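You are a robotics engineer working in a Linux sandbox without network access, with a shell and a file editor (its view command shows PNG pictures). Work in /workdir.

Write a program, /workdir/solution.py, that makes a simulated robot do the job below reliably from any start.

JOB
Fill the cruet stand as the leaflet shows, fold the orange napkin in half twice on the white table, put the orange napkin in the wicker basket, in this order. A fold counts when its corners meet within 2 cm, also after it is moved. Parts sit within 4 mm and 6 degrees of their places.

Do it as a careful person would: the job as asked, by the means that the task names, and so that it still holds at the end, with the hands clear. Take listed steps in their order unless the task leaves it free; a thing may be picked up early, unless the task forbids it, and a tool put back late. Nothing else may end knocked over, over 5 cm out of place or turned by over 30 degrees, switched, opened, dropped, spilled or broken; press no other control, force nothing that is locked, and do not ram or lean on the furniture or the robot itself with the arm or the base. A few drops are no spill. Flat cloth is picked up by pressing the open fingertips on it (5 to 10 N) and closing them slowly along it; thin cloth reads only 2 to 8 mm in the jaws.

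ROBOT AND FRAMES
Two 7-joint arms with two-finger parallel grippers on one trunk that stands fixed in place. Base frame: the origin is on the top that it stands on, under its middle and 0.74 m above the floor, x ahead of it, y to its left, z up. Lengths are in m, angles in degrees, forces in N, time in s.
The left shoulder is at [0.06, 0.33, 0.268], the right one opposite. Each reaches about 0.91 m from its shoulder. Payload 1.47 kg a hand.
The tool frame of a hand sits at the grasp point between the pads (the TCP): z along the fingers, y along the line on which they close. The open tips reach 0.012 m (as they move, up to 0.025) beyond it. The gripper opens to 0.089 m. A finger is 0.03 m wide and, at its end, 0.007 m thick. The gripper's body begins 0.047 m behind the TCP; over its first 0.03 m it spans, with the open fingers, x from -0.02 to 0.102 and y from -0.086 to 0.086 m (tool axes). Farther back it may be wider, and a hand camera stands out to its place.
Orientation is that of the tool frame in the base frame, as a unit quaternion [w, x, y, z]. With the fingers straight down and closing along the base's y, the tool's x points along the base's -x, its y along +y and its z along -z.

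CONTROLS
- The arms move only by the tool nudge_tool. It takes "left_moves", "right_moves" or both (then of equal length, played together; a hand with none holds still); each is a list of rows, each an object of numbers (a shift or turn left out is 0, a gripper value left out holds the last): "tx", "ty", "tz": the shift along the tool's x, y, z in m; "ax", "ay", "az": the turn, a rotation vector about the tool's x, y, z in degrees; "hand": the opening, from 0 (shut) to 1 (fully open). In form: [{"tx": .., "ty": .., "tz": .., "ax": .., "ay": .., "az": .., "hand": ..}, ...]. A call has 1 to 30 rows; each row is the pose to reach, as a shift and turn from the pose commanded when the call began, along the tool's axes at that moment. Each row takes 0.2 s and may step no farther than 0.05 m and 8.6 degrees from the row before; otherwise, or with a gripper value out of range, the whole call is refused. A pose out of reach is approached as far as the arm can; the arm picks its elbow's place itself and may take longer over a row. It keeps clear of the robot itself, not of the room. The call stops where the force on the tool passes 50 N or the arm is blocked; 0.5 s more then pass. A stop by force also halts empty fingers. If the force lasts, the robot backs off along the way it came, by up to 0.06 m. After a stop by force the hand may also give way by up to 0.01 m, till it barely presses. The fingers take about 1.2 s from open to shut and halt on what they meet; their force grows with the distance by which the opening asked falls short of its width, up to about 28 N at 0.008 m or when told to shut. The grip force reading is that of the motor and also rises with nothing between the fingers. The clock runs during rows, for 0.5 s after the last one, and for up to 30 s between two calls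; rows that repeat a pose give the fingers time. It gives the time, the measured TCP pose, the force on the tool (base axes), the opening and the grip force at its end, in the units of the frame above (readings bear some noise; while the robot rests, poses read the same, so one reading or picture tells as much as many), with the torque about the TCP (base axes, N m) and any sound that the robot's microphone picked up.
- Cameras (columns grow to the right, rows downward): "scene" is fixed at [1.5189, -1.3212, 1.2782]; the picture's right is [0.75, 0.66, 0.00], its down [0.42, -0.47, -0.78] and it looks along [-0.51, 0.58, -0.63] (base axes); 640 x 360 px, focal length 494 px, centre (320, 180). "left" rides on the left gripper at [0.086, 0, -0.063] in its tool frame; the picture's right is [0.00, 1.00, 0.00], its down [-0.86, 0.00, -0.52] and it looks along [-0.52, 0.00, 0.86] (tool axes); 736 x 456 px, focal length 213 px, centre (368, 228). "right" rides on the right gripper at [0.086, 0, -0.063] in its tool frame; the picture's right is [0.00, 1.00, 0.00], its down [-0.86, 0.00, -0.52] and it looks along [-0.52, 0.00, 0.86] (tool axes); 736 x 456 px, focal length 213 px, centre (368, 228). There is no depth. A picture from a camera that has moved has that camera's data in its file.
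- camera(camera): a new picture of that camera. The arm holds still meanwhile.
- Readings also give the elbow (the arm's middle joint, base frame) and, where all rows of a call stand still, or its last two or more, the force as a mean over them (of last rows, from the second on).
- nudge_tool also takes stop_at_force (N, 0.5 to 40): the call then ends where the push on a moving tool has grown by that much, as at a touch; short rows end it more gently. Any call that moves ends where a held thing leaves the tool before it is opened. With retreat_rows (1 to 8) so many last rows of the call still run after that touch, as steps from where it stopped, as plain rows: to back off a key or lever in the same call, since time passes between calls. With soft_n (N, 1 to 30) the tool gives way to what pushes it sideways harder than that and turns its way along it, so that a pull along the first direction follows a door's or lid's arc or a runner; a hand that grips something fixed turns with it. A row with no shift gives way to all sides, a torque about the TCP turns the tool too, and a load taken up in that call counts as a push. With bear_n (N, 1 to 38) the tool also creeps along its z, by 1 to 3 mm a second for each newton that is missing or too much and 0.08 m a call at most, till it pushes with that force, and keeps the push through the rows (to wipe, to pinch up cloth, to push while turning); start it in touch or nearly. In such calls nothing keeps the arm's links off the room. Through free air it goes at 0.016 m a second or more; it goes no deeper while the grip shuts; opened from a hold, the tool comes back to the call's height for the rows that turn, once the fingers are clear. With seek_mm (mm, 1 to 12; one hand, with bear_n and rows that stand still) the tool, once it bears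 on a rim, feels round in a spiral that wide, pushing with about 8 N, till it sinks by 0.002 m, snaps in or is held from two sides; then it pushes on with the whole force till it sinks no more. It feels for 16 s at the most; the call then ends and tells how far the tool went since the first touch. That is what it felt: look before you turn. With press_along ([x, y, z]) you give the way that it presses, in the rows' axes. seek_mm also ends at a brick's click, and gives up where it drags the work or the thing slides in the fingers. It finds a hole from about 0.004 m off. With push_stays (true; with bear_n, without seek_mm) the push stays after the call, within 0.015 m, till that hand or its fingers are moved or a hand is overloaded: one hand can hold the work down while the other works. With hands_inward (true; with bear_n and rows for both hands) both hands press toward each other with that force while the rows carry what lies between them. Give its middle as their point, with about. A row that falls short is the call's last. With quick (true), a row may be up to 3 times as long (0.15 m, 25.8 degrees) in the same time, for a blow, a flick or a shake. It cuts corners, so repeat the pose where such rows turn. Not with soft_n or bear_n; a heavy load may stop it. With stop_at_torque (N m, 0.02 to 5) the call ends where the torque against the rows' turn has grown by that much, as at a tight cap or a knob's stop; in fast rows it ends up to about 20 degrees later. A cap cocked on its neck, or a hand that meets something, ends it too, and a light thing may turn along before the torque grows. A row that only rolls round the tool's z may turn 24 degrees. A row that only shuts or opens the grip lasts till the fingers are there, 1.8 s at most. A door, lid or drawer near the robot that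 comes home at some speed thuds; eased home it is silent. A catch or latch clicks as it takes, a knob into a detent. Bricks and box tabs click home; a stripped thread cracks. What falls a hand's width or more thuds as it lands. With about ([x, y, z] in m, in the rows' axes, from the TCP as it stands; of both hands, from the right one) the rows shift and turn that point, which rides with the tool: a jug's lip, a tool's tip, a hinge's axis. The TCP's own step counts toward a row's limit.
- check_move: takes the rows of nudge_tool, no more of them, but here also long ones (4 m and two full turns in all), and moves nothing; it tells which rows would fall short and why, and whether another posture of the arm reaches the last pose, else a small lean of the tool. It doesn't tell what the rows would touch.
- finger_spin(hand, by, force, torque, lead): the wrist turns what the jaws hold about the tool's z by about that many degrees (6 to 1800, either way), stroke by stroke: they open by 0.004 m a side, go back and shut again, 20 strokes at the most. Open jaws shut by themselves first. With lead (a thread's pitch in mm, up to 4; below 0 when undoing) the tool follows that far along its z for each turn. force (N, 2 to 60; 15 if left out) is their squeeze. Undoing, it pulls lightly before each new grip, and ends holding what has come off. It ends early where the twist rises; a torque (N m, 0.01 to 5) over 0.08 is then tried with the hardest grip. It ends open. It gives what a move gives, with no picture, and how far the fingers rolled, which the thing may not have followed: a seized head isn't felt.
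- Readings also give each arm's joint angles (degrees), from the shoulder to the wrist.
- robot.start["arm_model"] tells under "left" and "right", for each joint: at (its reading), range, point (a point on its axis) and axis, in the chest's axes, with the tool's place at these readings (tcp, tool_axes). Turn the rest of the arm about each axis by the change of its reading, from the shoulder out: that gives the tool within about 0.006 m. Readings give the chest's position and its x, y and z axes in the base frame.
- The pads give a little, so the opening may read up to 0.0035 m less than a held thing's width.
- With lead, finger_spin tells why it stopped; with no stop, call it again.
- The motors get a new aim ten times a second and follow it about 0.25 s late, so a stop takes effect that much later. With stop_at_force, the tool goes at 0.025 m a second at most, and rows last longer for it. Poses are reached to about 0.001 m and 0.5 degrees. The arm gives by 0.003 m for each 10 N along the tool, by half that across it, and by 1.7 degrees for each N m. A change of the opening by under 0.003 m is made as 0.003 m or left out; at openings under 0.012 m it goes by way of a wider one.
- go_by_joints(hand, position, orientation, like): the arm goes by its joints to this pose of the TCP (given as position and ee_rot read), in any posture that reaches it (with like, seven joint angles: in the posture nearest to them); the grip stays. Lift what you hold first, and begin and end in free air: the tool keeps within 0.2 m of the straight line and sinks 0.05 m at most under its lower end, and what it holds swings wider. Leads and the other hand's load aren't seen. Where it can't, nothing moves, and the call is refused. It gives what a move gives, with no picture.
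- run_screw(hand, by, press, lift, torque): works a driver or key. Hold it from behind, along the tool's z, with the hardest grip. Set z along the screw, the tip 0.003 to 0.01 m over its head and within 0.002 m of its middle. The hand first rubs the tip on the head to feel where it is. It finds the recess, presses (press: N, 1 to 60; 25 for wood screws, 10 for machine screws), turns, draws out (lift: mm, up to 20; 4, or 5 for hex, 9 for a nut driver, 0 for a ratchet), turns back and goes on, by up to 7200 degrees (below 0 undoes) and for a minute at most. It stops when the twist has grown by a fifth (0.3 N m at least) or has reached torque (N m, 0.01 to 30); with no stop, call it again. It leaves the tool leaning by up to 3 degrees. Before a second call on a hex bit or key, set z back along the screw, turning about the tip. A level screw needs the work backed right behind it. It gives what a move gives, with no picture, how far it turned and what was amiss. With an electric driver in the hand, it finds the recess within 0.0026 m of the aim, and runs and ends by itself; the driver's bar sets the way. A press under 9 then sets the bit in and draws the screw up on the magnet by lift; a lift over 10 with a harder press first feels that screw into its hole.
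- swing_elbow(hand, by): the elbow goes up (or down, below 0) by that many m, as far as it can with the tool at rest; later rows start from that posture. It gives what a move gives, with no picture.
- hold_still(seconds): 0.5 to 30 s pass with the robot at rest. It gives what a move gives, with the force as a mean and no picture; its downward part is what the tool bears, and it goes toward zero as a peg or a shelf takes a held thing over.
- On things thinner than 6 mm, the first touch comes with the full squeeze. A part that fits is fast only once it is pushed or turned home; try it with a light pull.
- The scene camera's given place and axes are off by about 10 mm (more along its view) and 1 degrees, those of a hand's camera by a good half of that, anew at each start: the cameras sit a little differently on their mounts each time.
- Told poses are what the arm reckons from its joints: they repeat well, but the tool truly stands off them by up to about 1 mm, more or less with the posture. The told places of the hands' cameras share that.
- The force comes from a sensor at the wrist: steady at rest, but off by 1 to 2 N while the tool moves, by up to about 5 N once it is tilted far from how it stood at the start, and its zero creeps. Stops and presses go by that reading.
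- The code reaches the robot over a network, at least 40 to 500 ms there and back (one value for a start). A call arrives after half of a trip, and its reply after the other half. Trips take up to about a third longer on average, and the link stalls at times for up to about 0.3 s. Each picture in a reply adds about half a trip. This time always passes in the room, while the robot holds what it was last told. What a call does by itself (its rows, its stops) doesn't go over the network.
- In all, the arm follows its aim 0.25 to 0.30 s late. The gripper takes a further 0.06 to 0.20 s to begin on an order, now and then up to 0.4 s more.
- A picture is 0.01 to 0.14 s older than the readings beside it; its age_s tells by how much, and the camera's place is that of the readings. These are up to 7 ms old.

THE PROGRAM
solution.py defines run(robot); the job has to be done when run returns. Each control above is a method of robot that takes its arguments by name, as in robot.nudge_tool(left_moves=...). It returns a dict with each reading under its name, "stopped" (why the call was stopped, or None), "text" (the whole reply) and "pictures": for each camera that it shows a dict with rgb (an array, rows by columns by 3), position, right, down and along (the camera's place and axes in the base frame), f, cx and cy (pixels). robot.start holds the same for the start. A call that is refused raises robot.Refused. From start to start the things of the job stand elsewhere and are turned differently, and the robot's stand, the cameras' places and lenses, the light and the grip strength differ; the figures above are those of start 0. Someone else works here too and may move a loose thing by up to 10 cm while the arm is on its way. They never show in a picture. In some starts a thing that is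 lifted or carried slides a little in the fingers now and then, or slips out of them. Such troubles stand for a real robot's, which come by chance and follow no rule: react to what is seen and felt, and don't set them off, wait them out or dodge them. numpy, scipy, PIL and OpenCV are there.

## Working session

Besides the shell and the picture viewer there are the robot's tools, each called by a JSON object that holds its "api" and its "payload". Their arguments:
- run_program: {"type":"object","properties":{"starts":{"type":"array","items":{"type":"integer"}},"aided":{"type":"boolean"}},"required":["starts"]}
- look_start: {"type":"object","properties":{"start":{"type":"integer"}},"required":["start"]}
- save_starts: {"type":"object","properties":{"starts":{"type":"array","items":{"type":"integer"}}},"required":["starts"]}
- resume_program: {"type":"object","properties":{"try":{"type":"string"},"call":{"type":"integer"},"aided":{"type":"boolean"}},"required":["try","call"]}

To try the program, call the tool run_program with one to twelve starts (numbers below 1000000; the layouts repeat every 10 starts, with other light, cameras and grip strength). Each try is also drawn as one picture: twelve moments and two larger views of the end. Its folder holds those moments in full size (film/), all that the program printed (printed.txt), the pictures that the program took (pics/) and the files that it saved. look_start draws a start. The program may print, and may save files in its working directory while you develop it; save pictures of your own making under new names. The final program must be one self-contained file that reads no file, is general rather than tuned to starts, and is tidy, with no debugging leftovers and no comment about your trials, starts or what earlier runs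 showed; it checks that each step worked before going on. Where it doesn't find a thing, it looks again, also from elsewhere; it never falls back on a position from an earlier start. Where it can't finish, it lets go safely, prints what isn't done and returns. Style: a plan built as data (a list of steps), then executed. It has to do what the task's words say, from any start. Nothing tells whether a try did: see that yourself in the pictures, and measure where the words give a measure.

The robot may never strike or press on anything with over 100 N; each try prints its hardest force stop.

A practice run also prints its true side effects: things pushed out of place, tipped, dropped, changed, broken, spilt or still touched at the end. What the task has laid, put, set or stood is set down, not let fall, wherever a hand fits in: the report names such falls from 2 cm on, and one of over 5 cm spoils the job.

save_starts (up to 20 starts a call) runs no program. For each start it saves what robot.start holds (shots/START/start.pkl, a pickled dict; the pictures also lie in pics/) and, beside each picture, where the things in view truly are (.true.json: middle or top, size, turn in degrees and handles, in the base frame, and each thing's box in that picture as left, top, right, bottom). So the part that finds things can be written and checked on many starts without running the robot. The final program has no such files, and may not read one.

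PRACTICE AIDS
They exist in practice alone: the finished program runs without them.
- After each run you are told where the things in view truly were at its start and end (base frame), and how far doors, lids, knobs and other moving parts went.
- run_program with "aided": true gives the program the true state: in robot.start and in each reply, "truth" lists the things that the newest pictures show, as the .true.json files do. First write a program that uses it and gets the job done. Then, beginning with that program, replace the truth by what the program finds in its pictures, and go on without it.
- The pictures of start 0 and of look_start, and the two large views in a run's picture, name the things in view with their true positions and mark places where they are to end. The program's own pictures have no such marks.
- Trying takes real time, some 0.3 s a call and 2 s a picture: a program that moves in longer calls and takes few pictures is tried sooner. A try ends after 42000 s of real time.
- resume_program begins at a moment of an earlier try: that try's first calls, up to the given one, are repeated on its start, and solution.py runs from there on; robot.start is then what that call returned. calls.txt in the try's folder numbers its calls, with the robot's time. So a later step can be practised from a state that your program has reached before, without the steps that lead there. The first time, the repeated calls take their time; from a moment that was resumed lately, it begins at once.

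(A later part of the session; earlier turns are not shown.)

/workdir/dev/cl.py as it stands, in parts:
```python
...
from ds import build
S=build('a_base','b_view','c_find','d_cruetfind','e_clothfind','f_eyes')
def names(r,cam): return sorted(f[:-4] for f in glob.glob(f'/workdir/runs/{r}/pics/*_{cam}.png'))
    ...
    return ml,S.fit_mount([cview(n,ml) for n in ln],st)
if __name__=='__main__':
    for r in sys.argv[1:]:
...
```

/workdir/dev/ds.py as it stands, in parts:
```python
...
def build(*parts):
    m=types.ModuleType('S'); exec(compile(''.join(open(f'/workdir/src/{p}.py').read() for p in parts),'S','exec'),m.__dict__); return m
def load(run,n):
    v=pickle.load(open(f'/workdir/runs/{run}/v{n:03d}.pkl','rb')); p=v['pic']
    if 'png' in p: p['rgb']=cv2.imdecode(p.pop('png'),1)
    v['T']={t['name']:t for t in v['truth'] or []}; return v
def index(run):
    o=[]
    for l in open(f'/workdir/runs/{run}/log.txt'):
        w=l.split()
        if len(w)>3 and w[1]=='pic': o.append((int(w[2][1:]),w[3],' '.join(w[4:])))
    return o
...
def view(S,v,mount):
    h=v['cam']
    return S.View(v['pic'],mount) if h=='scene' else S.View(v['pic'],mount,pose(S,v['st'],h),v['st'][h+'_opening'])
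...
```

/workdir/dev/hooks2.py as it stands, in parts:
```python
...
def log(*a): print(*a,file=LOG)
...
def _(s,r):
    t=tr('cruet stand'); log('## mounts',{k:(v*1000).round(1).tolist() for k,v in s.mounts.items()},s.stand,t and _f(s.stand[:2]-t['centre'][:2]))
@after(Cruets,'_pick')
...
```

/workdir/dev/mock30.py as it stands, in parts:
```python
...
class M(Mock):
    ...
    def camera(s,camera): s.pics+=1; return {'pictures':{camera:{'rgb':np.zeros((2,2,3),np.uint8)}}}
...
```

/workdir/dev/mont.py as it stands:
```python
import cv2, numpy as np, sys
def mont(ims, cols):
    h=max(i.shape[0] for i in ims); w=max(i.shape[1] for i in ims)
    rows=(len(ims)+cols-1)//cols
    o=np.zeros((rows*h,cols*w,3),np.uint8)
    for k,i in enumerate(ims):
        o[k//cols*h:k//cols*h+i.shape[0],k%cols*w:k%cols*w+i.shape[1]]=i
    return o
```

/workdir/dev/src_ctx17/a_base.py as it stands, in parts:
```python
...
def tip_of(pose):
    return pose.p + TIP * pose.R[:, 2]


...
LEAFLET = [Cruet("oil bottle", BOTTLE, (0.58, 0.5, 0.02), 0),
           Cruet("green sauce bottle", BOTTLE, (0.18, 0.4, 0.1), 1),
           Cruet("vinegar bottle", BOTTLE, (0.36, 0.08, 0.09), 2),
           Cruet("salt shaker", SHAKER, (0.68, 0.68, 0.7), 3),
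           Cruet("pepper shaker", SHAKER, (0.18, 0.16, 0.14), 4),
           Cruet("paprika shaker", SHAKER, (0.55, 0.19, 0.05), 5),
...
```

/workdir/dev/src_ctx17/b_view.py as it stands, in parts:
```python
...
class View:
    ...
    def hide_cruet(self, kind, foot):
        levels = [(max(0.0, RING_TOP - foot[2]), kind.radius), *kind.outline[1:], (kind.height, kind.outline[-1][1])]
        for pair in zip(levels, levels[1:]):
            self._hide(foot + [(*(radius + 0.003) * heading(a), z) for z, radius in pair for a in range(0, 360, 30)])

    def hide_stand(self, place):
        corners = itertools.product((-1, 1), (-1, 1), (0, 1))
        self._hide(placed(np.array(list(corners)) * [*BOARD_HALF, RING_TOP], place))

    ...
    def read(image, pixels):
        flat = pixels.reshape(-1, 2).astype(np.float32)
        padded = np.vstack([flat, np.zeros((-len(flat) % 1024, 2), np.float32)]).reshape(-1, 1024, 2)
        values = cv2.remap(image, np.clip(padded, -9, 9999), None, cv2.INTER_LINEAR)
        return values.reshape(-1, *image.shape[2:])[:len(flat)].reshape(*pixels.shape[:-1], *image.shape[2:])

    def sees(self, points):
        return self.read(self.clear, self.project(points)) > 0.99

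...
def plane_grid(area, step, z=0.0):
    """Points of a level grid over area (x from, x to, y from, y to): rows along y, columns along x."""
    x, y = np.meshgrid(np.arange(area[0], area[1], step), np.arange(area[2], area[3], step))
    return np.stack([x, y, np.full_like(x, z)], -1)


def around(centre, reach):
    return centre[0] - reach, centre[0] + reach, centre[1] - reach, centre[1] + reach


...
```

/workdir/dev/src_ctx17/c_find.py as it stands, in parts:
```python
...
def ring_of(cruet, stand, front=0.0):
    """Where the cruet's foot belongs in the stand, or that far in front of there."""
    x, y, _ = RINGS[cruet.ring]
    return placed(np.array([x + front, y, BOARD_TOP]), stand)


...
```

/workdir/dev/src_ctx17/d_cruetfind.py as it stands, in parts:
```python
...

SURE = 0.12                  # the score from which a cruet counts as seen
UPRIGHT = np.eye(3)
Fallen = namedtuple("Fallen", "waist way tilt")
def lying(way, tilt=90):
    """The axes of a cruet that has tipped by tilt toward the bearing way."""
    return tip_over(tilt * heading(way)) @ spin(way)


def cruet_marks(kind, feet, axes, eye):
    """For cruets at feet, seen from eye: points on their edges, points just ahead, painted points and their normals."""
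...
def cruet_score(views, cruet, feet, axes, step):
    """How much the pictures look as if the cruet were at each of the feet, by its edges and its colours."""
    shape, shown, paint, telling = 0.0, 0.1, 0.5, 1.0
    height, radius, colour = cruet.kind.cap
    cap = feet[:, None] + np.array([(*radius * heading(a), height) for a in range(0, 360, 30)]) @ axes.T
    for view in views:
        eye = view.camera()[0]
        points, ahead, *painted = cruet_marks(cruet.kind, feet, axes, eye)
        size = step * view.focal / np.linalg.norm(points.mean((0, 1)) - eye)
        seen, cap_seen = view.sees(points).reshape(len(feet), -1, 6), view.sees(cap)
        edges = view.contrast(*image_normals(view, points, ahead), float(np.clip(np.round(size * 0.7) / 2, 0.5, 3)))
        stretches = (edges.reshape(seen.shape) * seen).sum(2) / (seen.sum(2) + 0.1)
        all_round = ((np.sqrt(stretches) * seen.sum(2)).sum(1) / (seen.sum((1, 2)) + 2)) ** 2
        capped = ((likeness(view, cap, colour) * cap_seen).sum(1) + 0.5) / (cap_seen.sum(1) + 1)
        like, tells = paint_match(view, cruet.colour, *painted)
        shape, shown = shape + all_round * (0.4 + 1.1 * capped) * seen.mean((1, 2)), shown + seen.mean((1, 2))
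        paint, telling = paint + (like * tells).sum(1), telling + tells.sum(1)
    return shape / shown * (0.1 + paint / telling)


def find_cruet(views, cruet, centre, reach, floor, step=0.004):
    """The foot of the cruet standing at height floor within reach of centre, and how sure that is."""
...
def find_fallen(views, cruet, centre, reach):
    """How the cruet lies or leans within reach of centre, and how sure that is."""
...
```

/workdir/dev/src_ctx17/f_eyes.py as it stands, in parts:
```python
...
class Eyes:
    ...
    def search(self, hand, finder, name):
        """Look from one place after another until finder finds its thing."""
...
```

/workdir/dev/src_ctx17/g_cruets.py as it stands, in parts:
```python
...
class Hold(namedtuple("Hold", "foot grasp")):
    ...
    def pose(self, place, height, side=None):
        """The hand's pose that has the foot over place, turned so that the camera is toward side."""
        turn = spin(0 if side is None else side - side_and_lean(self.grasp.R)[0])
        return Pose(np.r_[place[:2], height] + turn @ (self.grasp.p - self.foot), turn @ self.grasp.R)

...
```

```bash
cd /workdir/dev; cat > t53.py <<'E'
from ds import *
import re,ast
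S=build('a_base','b_view','c_find','d_cruetfind')
def mounts(run):
    for l in open(f'/workdir/runs/{run}/log.txt'):
        if l.startswith('## mounts'):
            d=ast.literal_eval(l[l.index('{'):l.index('}')+1]); st=np.array([float(x) for x in re.search(r'\} \[(.*?)\]',l).group(1).split()])
            return {k:np.array(v)/1000 for k,v in d.items()},st
if __name__=='__main__':
  run=sys.argv[1]; M,stand=mounts(run)
  vs=[load(run,n) for n,c,w in index(run) if 'survey' in w][:2]
  T={**vs[0]['T'],**vs[1]['T']}
  V=[view(S,v,M['right']) for v in vs]
  spot=stand[:2]+[.19,-.26]
  for c in S.LEAFLET:
    t=T[c.name]; p=np.array(t.get('middle',t.get('top')))
    f,s=S.find_cruet(V,c,spot,.24,S.TRAY_FLOOR); f2,s2=S.find_cruet(V,c,p,.006,S.TRAY_FLOOR)
    print(c.name[:8],p.round(3),'best',f[:2].round(3),round(s,3),'true',round(s2,3),[round(S.find_cruet([v],c,p,.004,S.TRAY_FLOOR)[1],3) for v in V])
E
python t53.py 087_start55
```

```text
Traceback (most recent call last):
  File "/workdir/dev/t53.py", line 16, in <module>
    t=T[c.name]; p=np.array(t.get('middle',t.get('top')))
      ~^^^^^^^^
KeyError: 'oil bottle'
```

```bash
cd /workdir/dev; python -c "
from ds import *
v=load('087_start55',9); print(v['truth'][:4]); print([t['name'] for t in v['truth']])"; ls t*.py | tr '\n' ' '; grep -l "survey" t*.py; cat hooks2.py
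```

```text
[{'name': 'cruet stand', 'centre': [0.485, -0.095, 0.082], 'size': [0.22, 0.136, 0.163], 'yaw': 90.0, 'tilt': 0, 'foot_top_z': [0.0, 0.163]}, {'name': 'table oil bottle', 'centre': [0.65, -0.292, 0.068], 'size': [0.045, 0.045, 0.128], 'yaw': 80.0, 'tilt': 0, 'foot_top_z': [0.004, 0.132]}, {'name': 'green sauce bottle', 'centre': [0.739, -0.308, 0.068], 'size': [0.045, 0.045, 0.128], 'yaw': 80.0, 'tilt': 0, 'foot_top_z': [0.004, 0.132]}, {'name': 'table vinegar bottle', 'centre': [0.562, -0.277, 0.068], 'size': [0.045, 0.045, 0.128], 'yaw': 80.0, 'tilt': 0, 'foot_top_z': [0.004, 0.132]}]
['cruet stand', 'table oil bottle', 'green sauce bottle', 'table vinegar bottle', 'table salt shaker', 'table pepper shaker', 'table paprika shaker', 'toothpick holder', 'orange napkin', 'white table', 'wicker basket inside', 'brown cruet tray', 'burger press plunger']
t1.py t10.py t11.py t12.py t13.py t14.py t15.py t16.py t17.py t18.py t19.py t2.py t20.py t21.py t22.py t23.py t24.py t25.py t26.py t27.py t28.py t29.py t3.py t30.py t31.py t32.py t33.py t34.py t35.py t36.py t37.py t38.py t39.py t4.py t40.py t41.py t42.py t43.py t44.py t45.py t46.py t47.py t48.py t49.py t5.py t50.py t51.py t52.py t53.py t6.py t7.py t8.py t9.py tags.py t25.py
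t26.py
t27.py
t35.py
t36.py
t53.py
t9.py


# ---- development hooks (never part of the final program)
import pickle, sys, time, json, traceback
LOG=open('log.txt','w',buffering=1)
def log(*a): print(*a,file=LOG)
TRUTH={}; NPIC=[0]; NCALL=[0]; IX=[]; OUT=[]
_SKIP={'_logged','call','follow','move','look','release','<module>','run','wrapped','look_from','<genexpr>','<listcomp>','_run','grip'}
def TAG():
    f=sys._getframe(1); n=[]
    while f and f.f_code.co_name!='run':
        if f.f_code.co_name not in _SKIP: n.append(f.f_code.co_name+(':'+f.f_locals['cruet'].name.split()[0] if f.f_code.co_name=='put_in_stand' else ''))
        f=f.f_back
    return '/'.join(n[::-1])
_call=Arms.call
def _logged(self,control,**a):
    r=_call(self,control,**a); NCALL[0]+=1
    for t in r.get('truth') or []: TRUTH[t['name']]=t
    if control=='camera':
        p=dict(r['pictures'][a['camera']]); n=f"v{NPIC[0]:03d}"; NPIC[0]+=1
        p['png']=cv2.imencode('.png',p.pop('rgb'))[1]
        pickle.dump({'pic':p,'cam':a['camera'],'tag':TAG(),'truth':r.get('truth'),'mount':EYES[0].mounts[a['camera']].copy() if EYES else None,'st':{k:v for k,v in self.state.items() if k.startswith(('left_','right_','time'))}},open(n+'.pkl','wb'))
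        log(NCALL[0],'pic',n,a['camera'],TAG())
    else:
        hs=[h for h in HANDS if h+'_moves' in a or a.get('hand')==h]
        log(NCALL[0],f"{self.state['time_s']:.1f}",TAG(),control[:5] if control[0]!='n' else '',{k:v for k,v in a.items() if 'moves' not in k} or '',*[f"{h[0].upper()}{len(a.get(h+'_moves',[]))} {self.state[h+'_position']} F{self.state[h+'_wrist_force']} M{self.state[h+'_torque']} o{self.state[h+'_opening']} g{self.state[h+'_finger_force']} J{self.state[h+'_joint angles']}" for h in hs],r['stopped'] or '',{k:v for k,v in r.items() if 'sound' in k} or '')
    return r
Arms.call=_logged
EYES=[]
def after(cls,name):
    def deco(fn):
        old=getattr(cls,name)
        def wrapped(self,*a,**k):
            try: r=old(self,*a,**k)
            except Trouble as e: log('## TROUBLE',name,e); fn(self,e,*a,**k); raise
            fn(self,r,*a,**k); return r
        setattr(cls,name,wrapped)
    return deco
_f=lambda v: '(%d,%d,%d)'%tuple(np.round(1000*v)) if len(v)>2 and abs(v[2])>0.006 else '(%d,%d)'%tuple(np.round(1000*np.asarray(v[:2])))
def say(*a): log('##',*a); OUT.append(' '.join(map(str,a)))
def tr(name): return next((t for n,t in TRUTH.items() if name in n),None)
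@after(Eyes,'__init__')
def _(s,r,*a): EYES.append(s)
@after(Eyes,'calibrate')
def _(s,r):
    t=tr('cruet stand'); log('## mounts',{k:(v*1000).round(1).tolist() for k,v in s.mounts.items()},s.stand,t and _f(s.stand[:2]-t['centre'][:2]))
@after(Cruets,'_pick')
def _(s,r,c):
    t=tr(c.name)
    if r is None or isinstance(r,Trouble): say(c.name[:5],'pick:',r)
    elif t: log('## pick',c.name,_f(r.foot[:2]-t['centre'][:2]),round(r.foot[2],3),'lean',side_and_lean(r.grasp.R)[1].round())
@after(Cruets,'_seat')
def _(s,r,c,hold):
    n=NCALL[0]-SEAT[0]
    if n>3: say(c.name[:5],'rim x%d'%((n-3)//5),'' if r is True else r)
SEAT=[0]
@after(Cruets,'_bring_to_stand')
def _(s,r,c,*a):
    SEAT[0]=NCALL[0]; t=tr('cruet stand')
    if r is not True and r is not np.True_: say(c.name[:5],'carry:',r)
    elif t: log('## stand',_f(s.eyes.stand[:2]-t['centre'][:2]),round(s.eyes.stand[2]-t['yaw']+90,1),'held',_f(np.array(tr(c.name)['centre'][:2])-ring_of(c,s.eyes.stand,0.06)[:2]),tr(c.name)['tilt'])
@after(Cruets,'_set_down')
def _(s,r,c,*a): say(c.name[:5],'setdown')
@after(Eyes,'find_stand_again')
def _(s,r,*a): say('again',r or '',s.stand.round(4))
@after(Cruets,'_leave')
def _(s,r,c):
    if r is not True: say(c.name[:5],'leave:',r)
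def own():
    t=tr('orange napkin')
    if not t: return None
    C=np.array(t['own_corners'])
    if not IX: IX.extend(int(np.argmax((C-C.mean(0))[:,:2]@np.array(d))) for d in [(-1,-1),(-1,1),(1,-1),(1,1)])
    return C[IX]
@after(Napkin,'see')
def _(s,r,*a):
    n=own()
    if n is not None and not isinstance(r,Trouble): log('## see',r.middle.round(3),round(r.turn,1),r.size.round(3),[_f(r.corner(x,y)-n[np.argmin(np.linalg.norm(n[:,:2]-r.corner(x,y),axis=1)),:2]) for x in (-1,1) for y in (-1,1)],'edge',s.eyes.table_edge,'own',n.tolist())
@after(Napkin,'_bench')
def _(s,r): log('## bench',r)
@after(Fingers,'pinch')
def _(s,r,p,at,inward): say('o',*['%.1f'%(1000*s.arms.opening(h)) for h in at(0.03)],'' if r is True else 'BAD')
@after(Napkin,'fold_once')
def _(s,r):
    n=own()
    if n is not None and s.cloth: say('F1 R',_f((n[0]-n[2])@spin(s.cloth.turn)),'L',_f((n[1]-n[3])@spin(s.cloth.turn)),'|')
def tell(name):
    n=own()
    if n is not None: n=n[[2,0,1,3]]; say(name,*[_f(v-n[0]) for v in n[1:]],'MAX',int(1000*max(np.linalg.norm(a-b) for a in n for b in n)),'z',int(1000*tr('orange napkin')['top_z']),'|')
@after(Napkin,'fold_again')
def _(s,r): tell('F2')
@after(Napkin,'put_in_basket')
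def _(s,r): tell('BASKET')
_run=run
def run(robot):
    try: _run(robot)
    except Exception: print(traceback.format_exc()[-900:])
    print(*OUT)
```

```bash
cd /workdir/dev; cat > t53.py <<'E'
from ds import *
import re,ast,os
def mounts(run):
    for l in open(f'/workdir/runs/{run}/log.txt'):
        if l.startswith('## mounts'):
            d=ast.literal_eval(l[l.index('{'):l.index('}')+1]); st=np.array([float(x) for x in re.search(r'\} \[(.*?)\]',l).group(1).split()])
            return {k:np.array(v)/1000 for k,v in d.items()},st
def tr(T,name): return next((t for n,t in T.items() if name in n),None)
def surveys():
    o=[]
    for d in sorted(glob.glob('/workdir/runs/*/log.txt')):
        run=d.split('/')[-2]
        try: ix=[n for n,c,w in index(run) if 'survey' in w]; m=mounts(run)
        except Exception: continue
        if len(ix)>=2 and m and os.path.exists(f'/workdir/runs/{run}/v{ix[0]:03d}.pkl') and load(run,ix[0])['T']: o.append(run)
    return o
if __name__=='__main__':
  S=build('a_base','b_view','c_find','d_cruetfind')
  run=sys.argv[1]; M,stand=mounts(run)
  vs=[load(run,n) for n,c,w in index(run) if 'survey' in w][:2]
  T={**vs[0]['T'],**vs[1]['T']}
  V=[view(S,v,M['right']) for v in vs]
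  spot=stand[:2]+[.19,-.26]
  for c in S.LEAFLET:
    p=np.array(tr(T,c.name)['centre'])
    f,s=S.find_cruet(V,c,spot,.24,S.TRAY_FLOOR); f2,s2=S.find_cruet(V,c,p,.006,S.TRAY_FLOOR)
    print(c.name[:8],p.round(3),'best',f[:2].round(3),round(s,3),'true',round(s2,3),[round(S.find_cruet([v],c,p,.004,S.TRAY_FLOOR)[1],3) for v in V])
  print(len(surveys()))
E
python t53.py 087_start55
```

```text
oil bott [ 0.65  -0.292  0.068] best [ 0.65  -0.292] 0.423 true 0.422 [np.float64(0.411), np.float64(0.381)]
green sa [ 0.739 -0.308  0.068] best [ 0.739 -0.308] 0.285 true 0.285 [np.float64(0.308), np.float64(0.186)]
vinegar  [ 0.562 -0.277  0.068] best [ 0.562 -0.276] 0.295 true 0.3 [np.float64(0.179), np.float64(0.312)]
salt sha [ 0.603 -0.36   0.037] best [ 0.603 -0.361] 0.567 true 0.568 [np.float64(0.489), np.float64(0.573)]
pepper s [ 0.741 -0.384  0.037] best [ 0.603 -0.362] 0.273 true 0.239 [np.float64(0.24), np.float64(0.229)]
paprika  [ 0.534 -0.348  0.037] best [ 0.534 -0.348] 0.418 true 0.42 [np.float64(0.268), np.float64(0.443)]
toothpic [ 0.672 -0.372  0.037] best [ 0.671 -0.372] 0.249 true 0.249 [np.float64(0.241), np.float64(0.252)]
79
```

```bash
cd /workdir/dev; cat > t54.py <<'E'
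from t53 import *
S=build('a_base','b_view','c_find','d_cruetfind')
run=sys.argv[1]; M,stand=mounts(run)
vs=[load(run,n) for n,c,w in index(run) if 'survey' in w][:2]
T={**vs[0]['T'],**vs[1]['T']}
V=[view(S,v,M['right']) for v in vs]
spot=stand[:2]+[.19,-.26]
for c in sorted(S.LEAFLET,key=lambda c:-S.find_cruet(V,c,spot,.24,S.TRAY_FLOOR)[1]):
    p=np.array(tr(T,c.name)['centre'])
    f,s=S.find_cruet(V,c,spot,.24,S.TRAY_FLOOR); f2,s2=S.find_cruet(V,c,p,.006,S.TRAY_FLOOR)
    print(c.name[:8],p.round(3),'best',f[:2].round(3),round(s,3),'true',round(s2,3))
    if 'pepper' in c.name:
        g=S.plane_grid(S.around(spot,.24+1e-6),.004,S.TRAY_FLOOR); F=g.reshape(-1,3); sc=S.cruet_score(V,c,F,S.UPRIGHT,.004)
        pk=sc*(sc==S.ndimage.maximum_filter(sc.reshape(g.shape[:2]),9).ravel())
        for i in np.argsort(-pk)[:8]: print('   ',F[i,:2].round(3),round(pk[i],3),round(S.find_cruet(V,c,F[i],.0064,S.TRAY_FLOOR,.0016)[1],3))
    for v in V: v.hide_cruet(c.kind,f)
E
python t54.py 087_start55; grep -n "survey" -A3 ../runs/087_start55/log.txt | cut -c1-100 | head
```

```text
salt sha [ 0.603 -0.36   0.037] best [ 0.603 -0.361] 0.567 true 0.568
oil bott [ 0.65  -0.292  0.068] best [ 0.65  -0.292] 0.423 true 0.422
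paprika  [ 0.534 -0.348  0.037] best [ 0.534 -0.348] 0.418 true 0.42
vinegar  [ 0.562 -0.277  0.068] best [ 0.562 -0.276] 0.302 true 0.307
green sa [ 0.739 -0.308  0.068] best [ 0.739 -0.308] 0.285 true 0.285
pepper s [ 0.741 -0.384  0.037] best [ 0.601 -0.155] 0.249 true 0.239
    [ 0.603 -0.155] 0.233 0.249
    [ 0.743 -0.383] 0.188 0.24
    [ 0.559 -0.259] 0.138 0.138
    [ 0.875 -0.287] 0.134 0.0
    [ 0.607 -0.367] 0.12 0.132
    [ 0.675 -0.571] 0.118 0.114
    [ 0.855 -0.243] 0.115 0.0
    [ 0.767 -0.583] 0.108 0.12
toothpic [ 0.672 -0.372  0.037] best [ 0.671 -0.372] 0.249 true 0.249
26:25 60.3 survey/_views/glide   R16 [0.675, -0.4171, 0.2297] F[0.5, -0.4, -0.4] M[0.04, 0.08, -0.03
27:26 pic v009 right survey/_views
28:27 64.2 survey/_views/glide   R16 [0.6964, -0.354, 0.2285] F[0.4, 0.2, -0.4] M[-0.02, 0.02, -0.01
29:28 pic v010 right survey/_views
30-29 76.3 put_in_stand:oil/_pick/glide   R8 [0.6499, -0.2929, 0.2041] F[0.1, 0.1, -0.5] M[0.0, 0.01
31-30 77.8 put_in_stand:oil/_pick  {'stop_at_force': 8} R1 [0.6506, -0.2917, 0.1815] F[0.0, -0.2, 0.
32-31 pic v011 right put_in_stand:oil/_pick
```

```bash
cd /workdir/dev; cat > t55.py <<'E'
from t53 import *
S=build('a_base','b_view','c_find','d_cruetfind')
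run='087_start55'; M,stand=mounts(run)
ix=[n for n,c,w in index(run) if '_find_again/_views' in w]
T=load(run,9)['T']; c=S.LEAFLET[4]
def shown(V,c,f,axes=S.UPRIGHT):
    return [round(float(v.sees(S.cruet_marks(c.kind,f[None],axes,v.camera()[0])[0]).mean()),2) for v in V]
for a,b in list(zip(ix[::2],ix[1::2]))[:6]:
    vs=[load(run,a),load(run,b)]; V=[view(S,v,M['right']) for v in vs]
    for v in V:
        for o in S.LEAFLET[:4]: v.hide_cruet(o.kind,S.ring_of(o,stand))
        for o in S.LEAFLET[5:]: v.hide_cruet(o.kind,np.r_[tr(T,o.name)['centre'][:2],.004])
        v.hide_stand(stand)
    spot=S.tip_of(pose(S,vs[1]['st'],'right'))[:2]-[.03,0]
    f,s=S.find_cruet(V,c,spot,.18,.004); fa,l=S.find_fallen(V,c,spot,.18)
    p=np.r_[tr(T,c.name)['centre'][:2],.004]
    ax=S.lying(fa.way,fa.tilt)
    print(a,spot.round(2),'stands',f[:2].round(3),round(s,3),shown(V,c,f),'lies',fa.waist[:2].round(3),round(l,3),shown(V,c,fa.waist-c.kind.waist*ax[:,2],ax),'true',round(S.find_cruet(V,c,p,.006,.004)[1],3),shown(V,c,p))
vs=[load(run,9),load(run,10)]; V=[view(S,v,M['right']) for v in vs]
print(shown(V,c,np.array([.601,-.155,.004])))
E
python t55.py
```

```text
28 [ 0.6  -0.15] stands [ 0.544 -0.205] 0.136 [0.42, 0.48] lies [ 0.576 -0.055] 0.147 [0.85, 0.62] true 0.19 [1.0, 1.0]
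32 [ 0.61 -0.05] stands [ 0.42  -0.144] 0.236 [0.31, 0.0] lies [0.566 0.024] 0.096 [1.0, 0.96] true 0.222 [0.1, 1.0]
35 [ 0.61 -0.15] stands [ 0.549 -0.177] 0.186 [0.38, 0.0] lies [ 0.577 -0.056] 0.167 [1.0, 0.67] true 0.18 [1.0, 1.0]
38 [ 0.61 -0.18] stands [ 0.549 -0.188] 0.163 [0.33, 0.0] lies [ 0.573 -0.05 ] 0.188 [0.27, 0.56] true 0.203 [1.0, 1.0]
42 [ 0.61 -0.06] stands [ 0.527 -0.211] 0.214 [0.52, 0.0] lies [ 0.542 -0.095] 0.201 [0.25, 0.0] true 0.218 [0.12, 1.0]
46 [ 0.61 -0.15] stands [ 0.558 -0.126] 0.239 [0.48, 0.02] lies [ 0.558 -0.134] 0.165 [0.33, 0.31] true 0.195 [1.0, 1.0]
[0.0, 0.46]
```

```bash
cd /workdir; cp -r src dev/src_ctx18; python - <<'E'
p='src/d_cruetfind.py'; s=open(p).read()
s=s.replace("    return shape / shown * (0.1 + paint / telling)","    return shape / np.maximum(shown, 0.65 * len(views) * (len(views) > 1)) * (0.1 + paint / telling)")
open(p,'w').write(s)
E
cd dev; cat > t56.py <<'E'
from t53 import *
S=build('a_base','b_view','c_find','d_cruetfind')
R=surveys()[int(sys.argv[1])::2]
for run in R:
    M,stand=mounts(run)
    vs=[load(run,n) for n,c,w in index(run) if 'survey' in w][:2]
    T={**vs[0]['T'],**vs[1]['T']}; spot=stand[:2]+[.19,-.26]
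    if any(tr(T,c.name) is None for c in S.LEAFLET): continue
    o=[]
    V=[view(S,v,M['right']) for v in vs]
    P={c:np.r_[tr(T,c.name)['centre'][:2],.004] for c in S.LEAFLET}
    true={}
    for c in S.LEAFLET:
        for v in V: v.keep=getattr(v,'keep',v.clear.copy()); v.clear=v.keep.copy()
        for v in V:
            for d in S.LEAFLET:
                if d!=c and c.ring>=4: v.hide_cruet(d.kind,P[d])
        true[c]=S.find_cruet(V,c,P[c],.006,.004)[1]
    for v in V:
        v.clear=v.keep.copy()
        for d in S.LEAFLET: v.hide_cruet(d.kind,P[d])
    c=S.LEAFLET[4]; f,s=S.find_cruet(V,c,spot,.24,.004)
    for v in V: v.hide_stand(stand)
    f2,s2=S.find_cruet(V,c,spot,.24,.004)
    print(run,*['%.2f'%x for x in true.values()],'false %.2f %.2f'%(s,s2),flush=True)
E
(timeout 560 python t56.py 0 > /tmp/o0.txt &) ; timeout 560 python t56.py 1 > /tmp/o1.txt; sleep 5; cat /tmp/o0.txt /tmp/o1.txt | python -c "
import sys,numpy as np
L=[l.split() for l in sys.stdin]; A=np.array([[float(x) for x in l[1:8]+l[9:]] for l in L]); print(len(A)); print(np.percentile(A,[0,5,50,95,100],axis=0).round(2))
for l,a in zip(L,A):
    if a[4]-a[7]<.08 or a[:7].min()<.17: print(*l)"
```

```text
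79
[[0.27 0.18 0.07 0.37 0.17 0.34 0.16 0.09 0.09]
 [0.33 0.19 0.11 0.39 0.19 0.38 0.18 0.1  0.1 ]
 [0.38 0.22 0.31 0.49 0.27 0.43 0.23 0.11 0.11]
 [0.44 0.28 0.37 0.55 0.33 0.47 0.27 0.13 0.13]
 [0.45 0.29 0.39 0.57 0.34 0.47 0.28 0.14 0.14]]
029_start7 0.39 0.21 0.31 0.47 0.17 0.44 0.23 false 0.11 0.11
048_start2 0.44 0.20 0.13 0.53 0.22 0.43 0.25 false 0.12 0.12
053_start24 0.33 0.19 0.07 0.48 0.28 0.34 0.27 false 0.11 0.11
053_start42 0.41 0.22 0.16 0.49 0.21 0.47 0.24 false 0.10 0.10
053_start47 0.40 0.24 0.35 0.50 0.17 0.46 0.27 false 0.13 0.13
087_start57 0.44 0.23 0.36 0.46 0.19 0.45 0.23 false 0.12 0.12
029_start2 0.42 0.21 0.12 0.52 0.20 0.45 0.23 false 0.11 0.11
029_start4 0.37 0.19 0.11 0.46 0.28 0.43 0.27 false 0.12 0.12
030_start2 0.43 0.21 0.12 0.52 0.21 0.45 0.27 false 0.12 0.12
030_start4 0.37 0.20 0.11 0.51 0.22 0.40 0.26 false 0.11 0.11
046_start2 0.44 0.20 0.11 0.53 0.23 0.42 0.28 false 0.12 0.12
046_start4 0.36 0.19 0.11 0.49 0.28 0.42 0.25 false 0.12 0.12
047_start2 0.44 0.24 0.11 0.54 0.23 0.45 0.26 false 0.13 0.13
047_start4 0.36 0.19 0.11 0.50 0.24 0.41 0.26 false 0.11 0.11
047_start7 0.39 0.21 0.31 0.49 0.18 0.44 0.23 false 0.11 0.11
048_start13 0.27 0.22 0.36 0.39 0.22 0.47 0.16 false 0.11 0.11
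048_start24 0.33 0.18 0.07 0.49 0.27 0.34 0.25 false 0.11 0.11
048_start38 0.37 0.20 0.36 0.40 0.19 0.41 0.25 false 0.12 0.12
056_start2 0.44 0.20 0.12 0.57 0.19 0.44 0.25 false 0.13 0.13
056_start4 0.37 0.19 0.11 0.50 0.30 0.41 0.24 false 0.12 0.12
```

```bash
cd /workdir; python - <<'E'
p='src/d_cruetfind.py'; s=open(p).read()
s=s.replace("    return shape / np.maximum(shown, 0.65 * len(views) * (len(views) > 1)) * (0.1 + paint / telling)",
"    enough = 1.3 if len(views) > 1 else 0.0          # a search is not to be won by a glimpse at a picture's edge\n    return shape / np.maximum(shown, enough) * (0.1 + paint / telling)")
s=s.replace("SURE = 0.12                  # the score from which a cruet counts as seen\n","SURE = 0.12                  # the score from which a cruet counts as seen where it is expected\nPLAIN = 0.16                 # and the score that ends a search for it\n")
open(p,'w').write(s)
E
cd dev; cat > t57.py <<'E'
from t53 import *
S=build('a_base','b_view','c_find','d_cruetfind')
J=[]
for d in sorted(glob.glob('/workdir/runs/*/log.txt')):
    run=d.split('/')[-2]
    if run[:3] not in ('047','048','053','056','087'): continue
    ix=[(n,w) for n,c,w in index(run) if '_find_again/_views' in w]
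    J+=[(run,a,b) for a,b in list(zip(ix[::2],ix[1::2]))[:6]]
for run,(a,w),(b,_) in J[int(sys.argv[1])::2]:
    M,stand=mounts(run); c=next(c for c in S.LEAFLET if c.name.startswith(w.split(':')[1].split('/')[0]))
    vs=[load(run,a),load(run,b)]; V=[view(S,v,M['right']) for v in vs]
    T={**load(run,9)['T'],**vs[0]['T'],**vs[1]['T']}
    for v in V:
        for o in S.LEAFLET:
            t=tr(T,o.name)
            if o!=c and t: v.hide_cruet(o.kind,np.r_[t['centre'][:2],t['foot_top_z'][0]])
    spot=S.tip_of(pose(S,vs[1]['st'],'right'))[:2]-[.03,0]
    f,s=S.find_cruet(V,c,spot,.18,.004); fa,l=S.find_fallen(V,c,spot,.18)
    t=tr(T,c.name); p=np.array(t['centre'][:2])
    print(run,a,c.name[:5],'tilt',t['tilt'],'off %.2f'%np.abs(p-spot).max(),'stands %.2f (%d) lies %.2f (%d)'%(s,1000*np.linalg.norm(f[:2]-p),l,1000*np.linalg.norm(fa.waist[:2]-p)),flush=True)
E
(timeout 560 python t57.py 0 > /tmp/o0.txt &) ; timeout 560 python t57.py 1 > /tmp/o1.txt; sleep 10; cat /tmp/o0.txt /tmp/o1.txt | sort
```

```text
047_start0 14 oil b tilt 90 off 0.11 stands 0.07 (14) lies 0.40 (18)
047_start0 34 salt  tilt 90 off 0.03 stands 0.14 (175) lies 0.62 (4)
047_start0 38 salt  tilt 90 off 0.14 stands 0.21 (303) lies 0.58 (4)
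047_start0 41 salt  tilt 90 off 0.29 stands 0.29 (185) lies 0.22 (332)
047_start0 44 salt  tilt 90 off 0.26 stands 0.23 (405) lies 0.23 (419)
047_start0 47 salt  tilt 90 off 0.24 stands 0.23 (411) lies 0.24 (411)
047_start1 17 green tilt 0 off 0.00 stands 0.20 (1) lies 0.11 (181)
047_start1 22 green tilt 0 off 0.05 stands 0.12 (1) lies 0.10 (192)
047_start1 24 green tilt 0 off 0.05 stands 0.25 (1) lies 0.06 (3)
047_start1 43 peppe tilt 90 off 0.03 stands 0.19 (30) lies 0.36 (3)
047_start1 55 papri tilt 0 off 0.02 stands 0.25 (0) lies 0.08 (88)
047_start2 22 vineg tilt 40 off 0.03 stands 0.16 (15) lies 0.30 (13)
047_start2 34 salt  tilt 0 off 0.02 stands 0.39 (0) lies 0.20 (91)
047_start2 43 peppe tilt 0 off 0.01 stands 0.29 (1) lies 0.12 (19)
047_start3 14 oil b tilt 0 off 0.02 stands 0.24 (1) lies 0.10 (179)
047_start3 31 salt  tilt 90 off 0.13 stands 0.16 (20) lies 0.43 (18)
047_start3 42 peppe tilt 0 off 0.01 stands 0.28 (1) lies 0.12 (13)
047_start3 55 tooth tilt 90 off 0.04 stands 0.08 (17) lies 0.40 (1)
047_start4 18 green tilt 0 off 0.04 stands 0.16 (1) lies 0.10 (15)
047_start4 30 salt  tilt 90 off 0.00 stands 0.18 (19) lies 0.41 (2)
047_start4 42 peppe tilt 90 off 0.03 stands 0.16 (24) lies 0.15 (2)
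047_start4 46 peppe tilt 90 off 0.02 stands 0.13 (18) lies 0.18 (3)
047_start4 50 peppe tilt 90 off 0.00 stands 0.15 (18) lies 0.16 (3)
047_start5 22 vineg tilt 90 off 0.06 stands 0.07 (21) lies 0.43 (19)
047_start5 34 salt  tilt 0 off 0.01 stands 0.43 (1) lies 0.18 (117)
047_start5 43 peppe tilt 0 off 0.01 stands 0.29 (3) lies 0.13 (19)
047_start7 18 green tilt 0 off 0.03 stands 0.18 (0) lies 0.11 (6)
047_start7 35 peppe tilt 90 off 0.02 stands 0.13 (24) lies 0.28 (2)
047_start7 47 papri tilt 90 off 0.06 stands 0.11 (122) lies 0.27 (2)
047_start8 22 vineg tilt 0 off 0.03 stands 0.30 (1) lies 0.13 (148)
047_start8 31 salt  tilt 90 off 0.02 stands 0.12 (176) lies 0.63 (3)
047_start8 34 salt  tilt 90 off 0.10 stands 0.32 (264) lies 0.48 (3)
047_start8 37 salt  tilt 90 off 0.23 stands 0.23 (296) lies 0.23 (403)
047_start8 39 salt  tilt 90 off 0.26 stands 0.22 (297) lies 0.24 (328)
047_start8 41 salt  tilt 90 off 0.20 stands 0.20 (281) lies 0.24 (377)
048_start13 36 tooth tilt 0 off 0.09 stands 0.20 (4) lies 0.13 (0)
048_start27 17 green tilt 0 off 0.07 stands 0.17 (1) lies 0.12 (212)
048_start27 25 vineg tilt 0 off 0.04 stands 0.26 (1) lies 0.13 (90)
048_start27 45 tooth tilt 101 off 0.10 stands 0.07 (18) lies 0.36 (1)
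048_start30 33 papri tilt 105 off 0.06 stands 0.07 (18) lies 0.26 (4)
048_start38 17 green tilt 0 off 0.10 stands 0.17 (1) lies 0.11 (237)
048_start38 39 papri tilt 0 off 0.01 stands 0.37 (1) lies 0.06 (19)
053_start38 13 oil b tilt 0 off 0.02 stands 0.31 (0) lies 0.09 (18)
053_start47 13 oil b tilt 0 off 0.00 stands 0.31 (0) lies 0.11 (131)
056_start0 14 oil b tilt 90 off 0.11 stands 0.06 (9) lies 0.43 (18)
056_start0 35 salt  tilt 0 off 0.01 stands 0.43 (2) lies 0.16 (140)
056_start0 52 tooth tilt 17 off 0.00 stands 0.10 (5) lies 0.09 (12)
056_start0 57 tooth tilt 17 off 0.13 stands 0.26 (6) lies 0.10 (3)
056_start0 63 tooth tilt 0 off 0.01 stands 0.24 (1) lies 0.09 (6)
056_start1 18 green tilt 54 off 0.09 stands 0.05 (164) lies 0.21 (15)
056_start1 41 peppe tilt 90 off 0.03 stands 0.19 (32) lies 0.38 (1)
056_start1 49 peppe tilt 0 off 0.03 stands 0.32 (1) lies 0.12 (92)
056_start1 58 papri tilt 0 off 0.01 stands 0.24 (1) lies 0.07 (94)
056_start2 22 vineg tilt 90 off 0.05 stands 0.09 (23) lies 0.25 (21)
056_start2 36 salt  tilt 0 off 0.01 stands 0.43 (0) lies 0.21 (98)
056_start2 45 peppe tilt 0 off 0.02 stands 0.24 (2) lies 0.12 (15)
056_start3 14 oil b tilt 0 off 0.01 stands 0.26 (1) lies 0.11 (160)
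056_start3 31 salt  tilt 0 off 0.01 stands 0.41 (0) lies 0.15 (148)
056_start4 18 green tilt 0 off 0.03 stands 0.16 (3) lies 0.09 (13)
056_start4 35 peppe tilt 90 off 0.02 stands 0.13 (1) lies 0.27 (2)
056_start4 48 papri tilt 0 off 0.04 stands 0.36 (2) lies 0.10 (99)
056_start5 22 vineg tilt 90 off 0.02 stands 0.11 (33) lies 0.39 (18)
056_start5 35 salt  tilt 0 off 0.02 stands 0.42 (2) lies 0.19 (103)
056_start5 44 peppe tilt 0 off 0.05 stands 0.23 (2) lies 0.11 (15)
056_start8 22 vineg tilt 0 off 0.04 stands 0.27 (1) lies 0.14 (107)
056_start8 31 salt  tilt 90 off 0.03 stands 0.13 (24) lies 0.65 (3)
056_start8 46 peppe tilt 90 off 0.03 stands 0.12 (178) lies 0.29 (0)
056_start9 14 oil b tilt 90 off 0.12 stands 0.10 (13) lies 0.40 (20)
056_start9 35 salt  tilt 0 off 0.01 stands 0.42 (0) lies 0.14 (165)
056_start9 53 tooth tilt 0 off 0.06 stands 0.24 (0) lies 0.10 (1)
056_start9 58 tooth tilt 90 off 0.15 stands 0.08 (9) lies 0.30 (1)
056_start9 63 tooth tilt 90 off 0.00 stands 0.07 (16) lies 0.35 (1)
056_start9 68 tooth tilt 90 off 0.01 stands 0.07 (8) lies 0.33 (1)
087_start54 25 salt  tilt 0 off 0.05 stands 0.40 (0) lies 0.16 (94)
087_start55 28 peppe tilt 0 off 0.23 stands 0.12 (367) lies 0.18 (368)
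087_start55 32 peppe tilt 0 off 0.33 stands 0.18 (271) lies 0.22 (429)
087_start55 35 peppe tilt 0 off 0.23 stands 0.14 (286) lies 0.19 (326)
087_start55 38 peppe tilt 0 off 0.20 stands 0.15 (288) lies 0.21 (382)
087_start55 42 peppe tilt 0 off 0.33 stands 0.16 (330) lies 0.23 (428)
087_start55 46 peppe tilt 0 off 0.23 stands 0.15 (367) lies 0.19 (376)
087_start56 17 green tilt 0 off 0.08 stands 0.18 (2) lies 0.11 (226)
```

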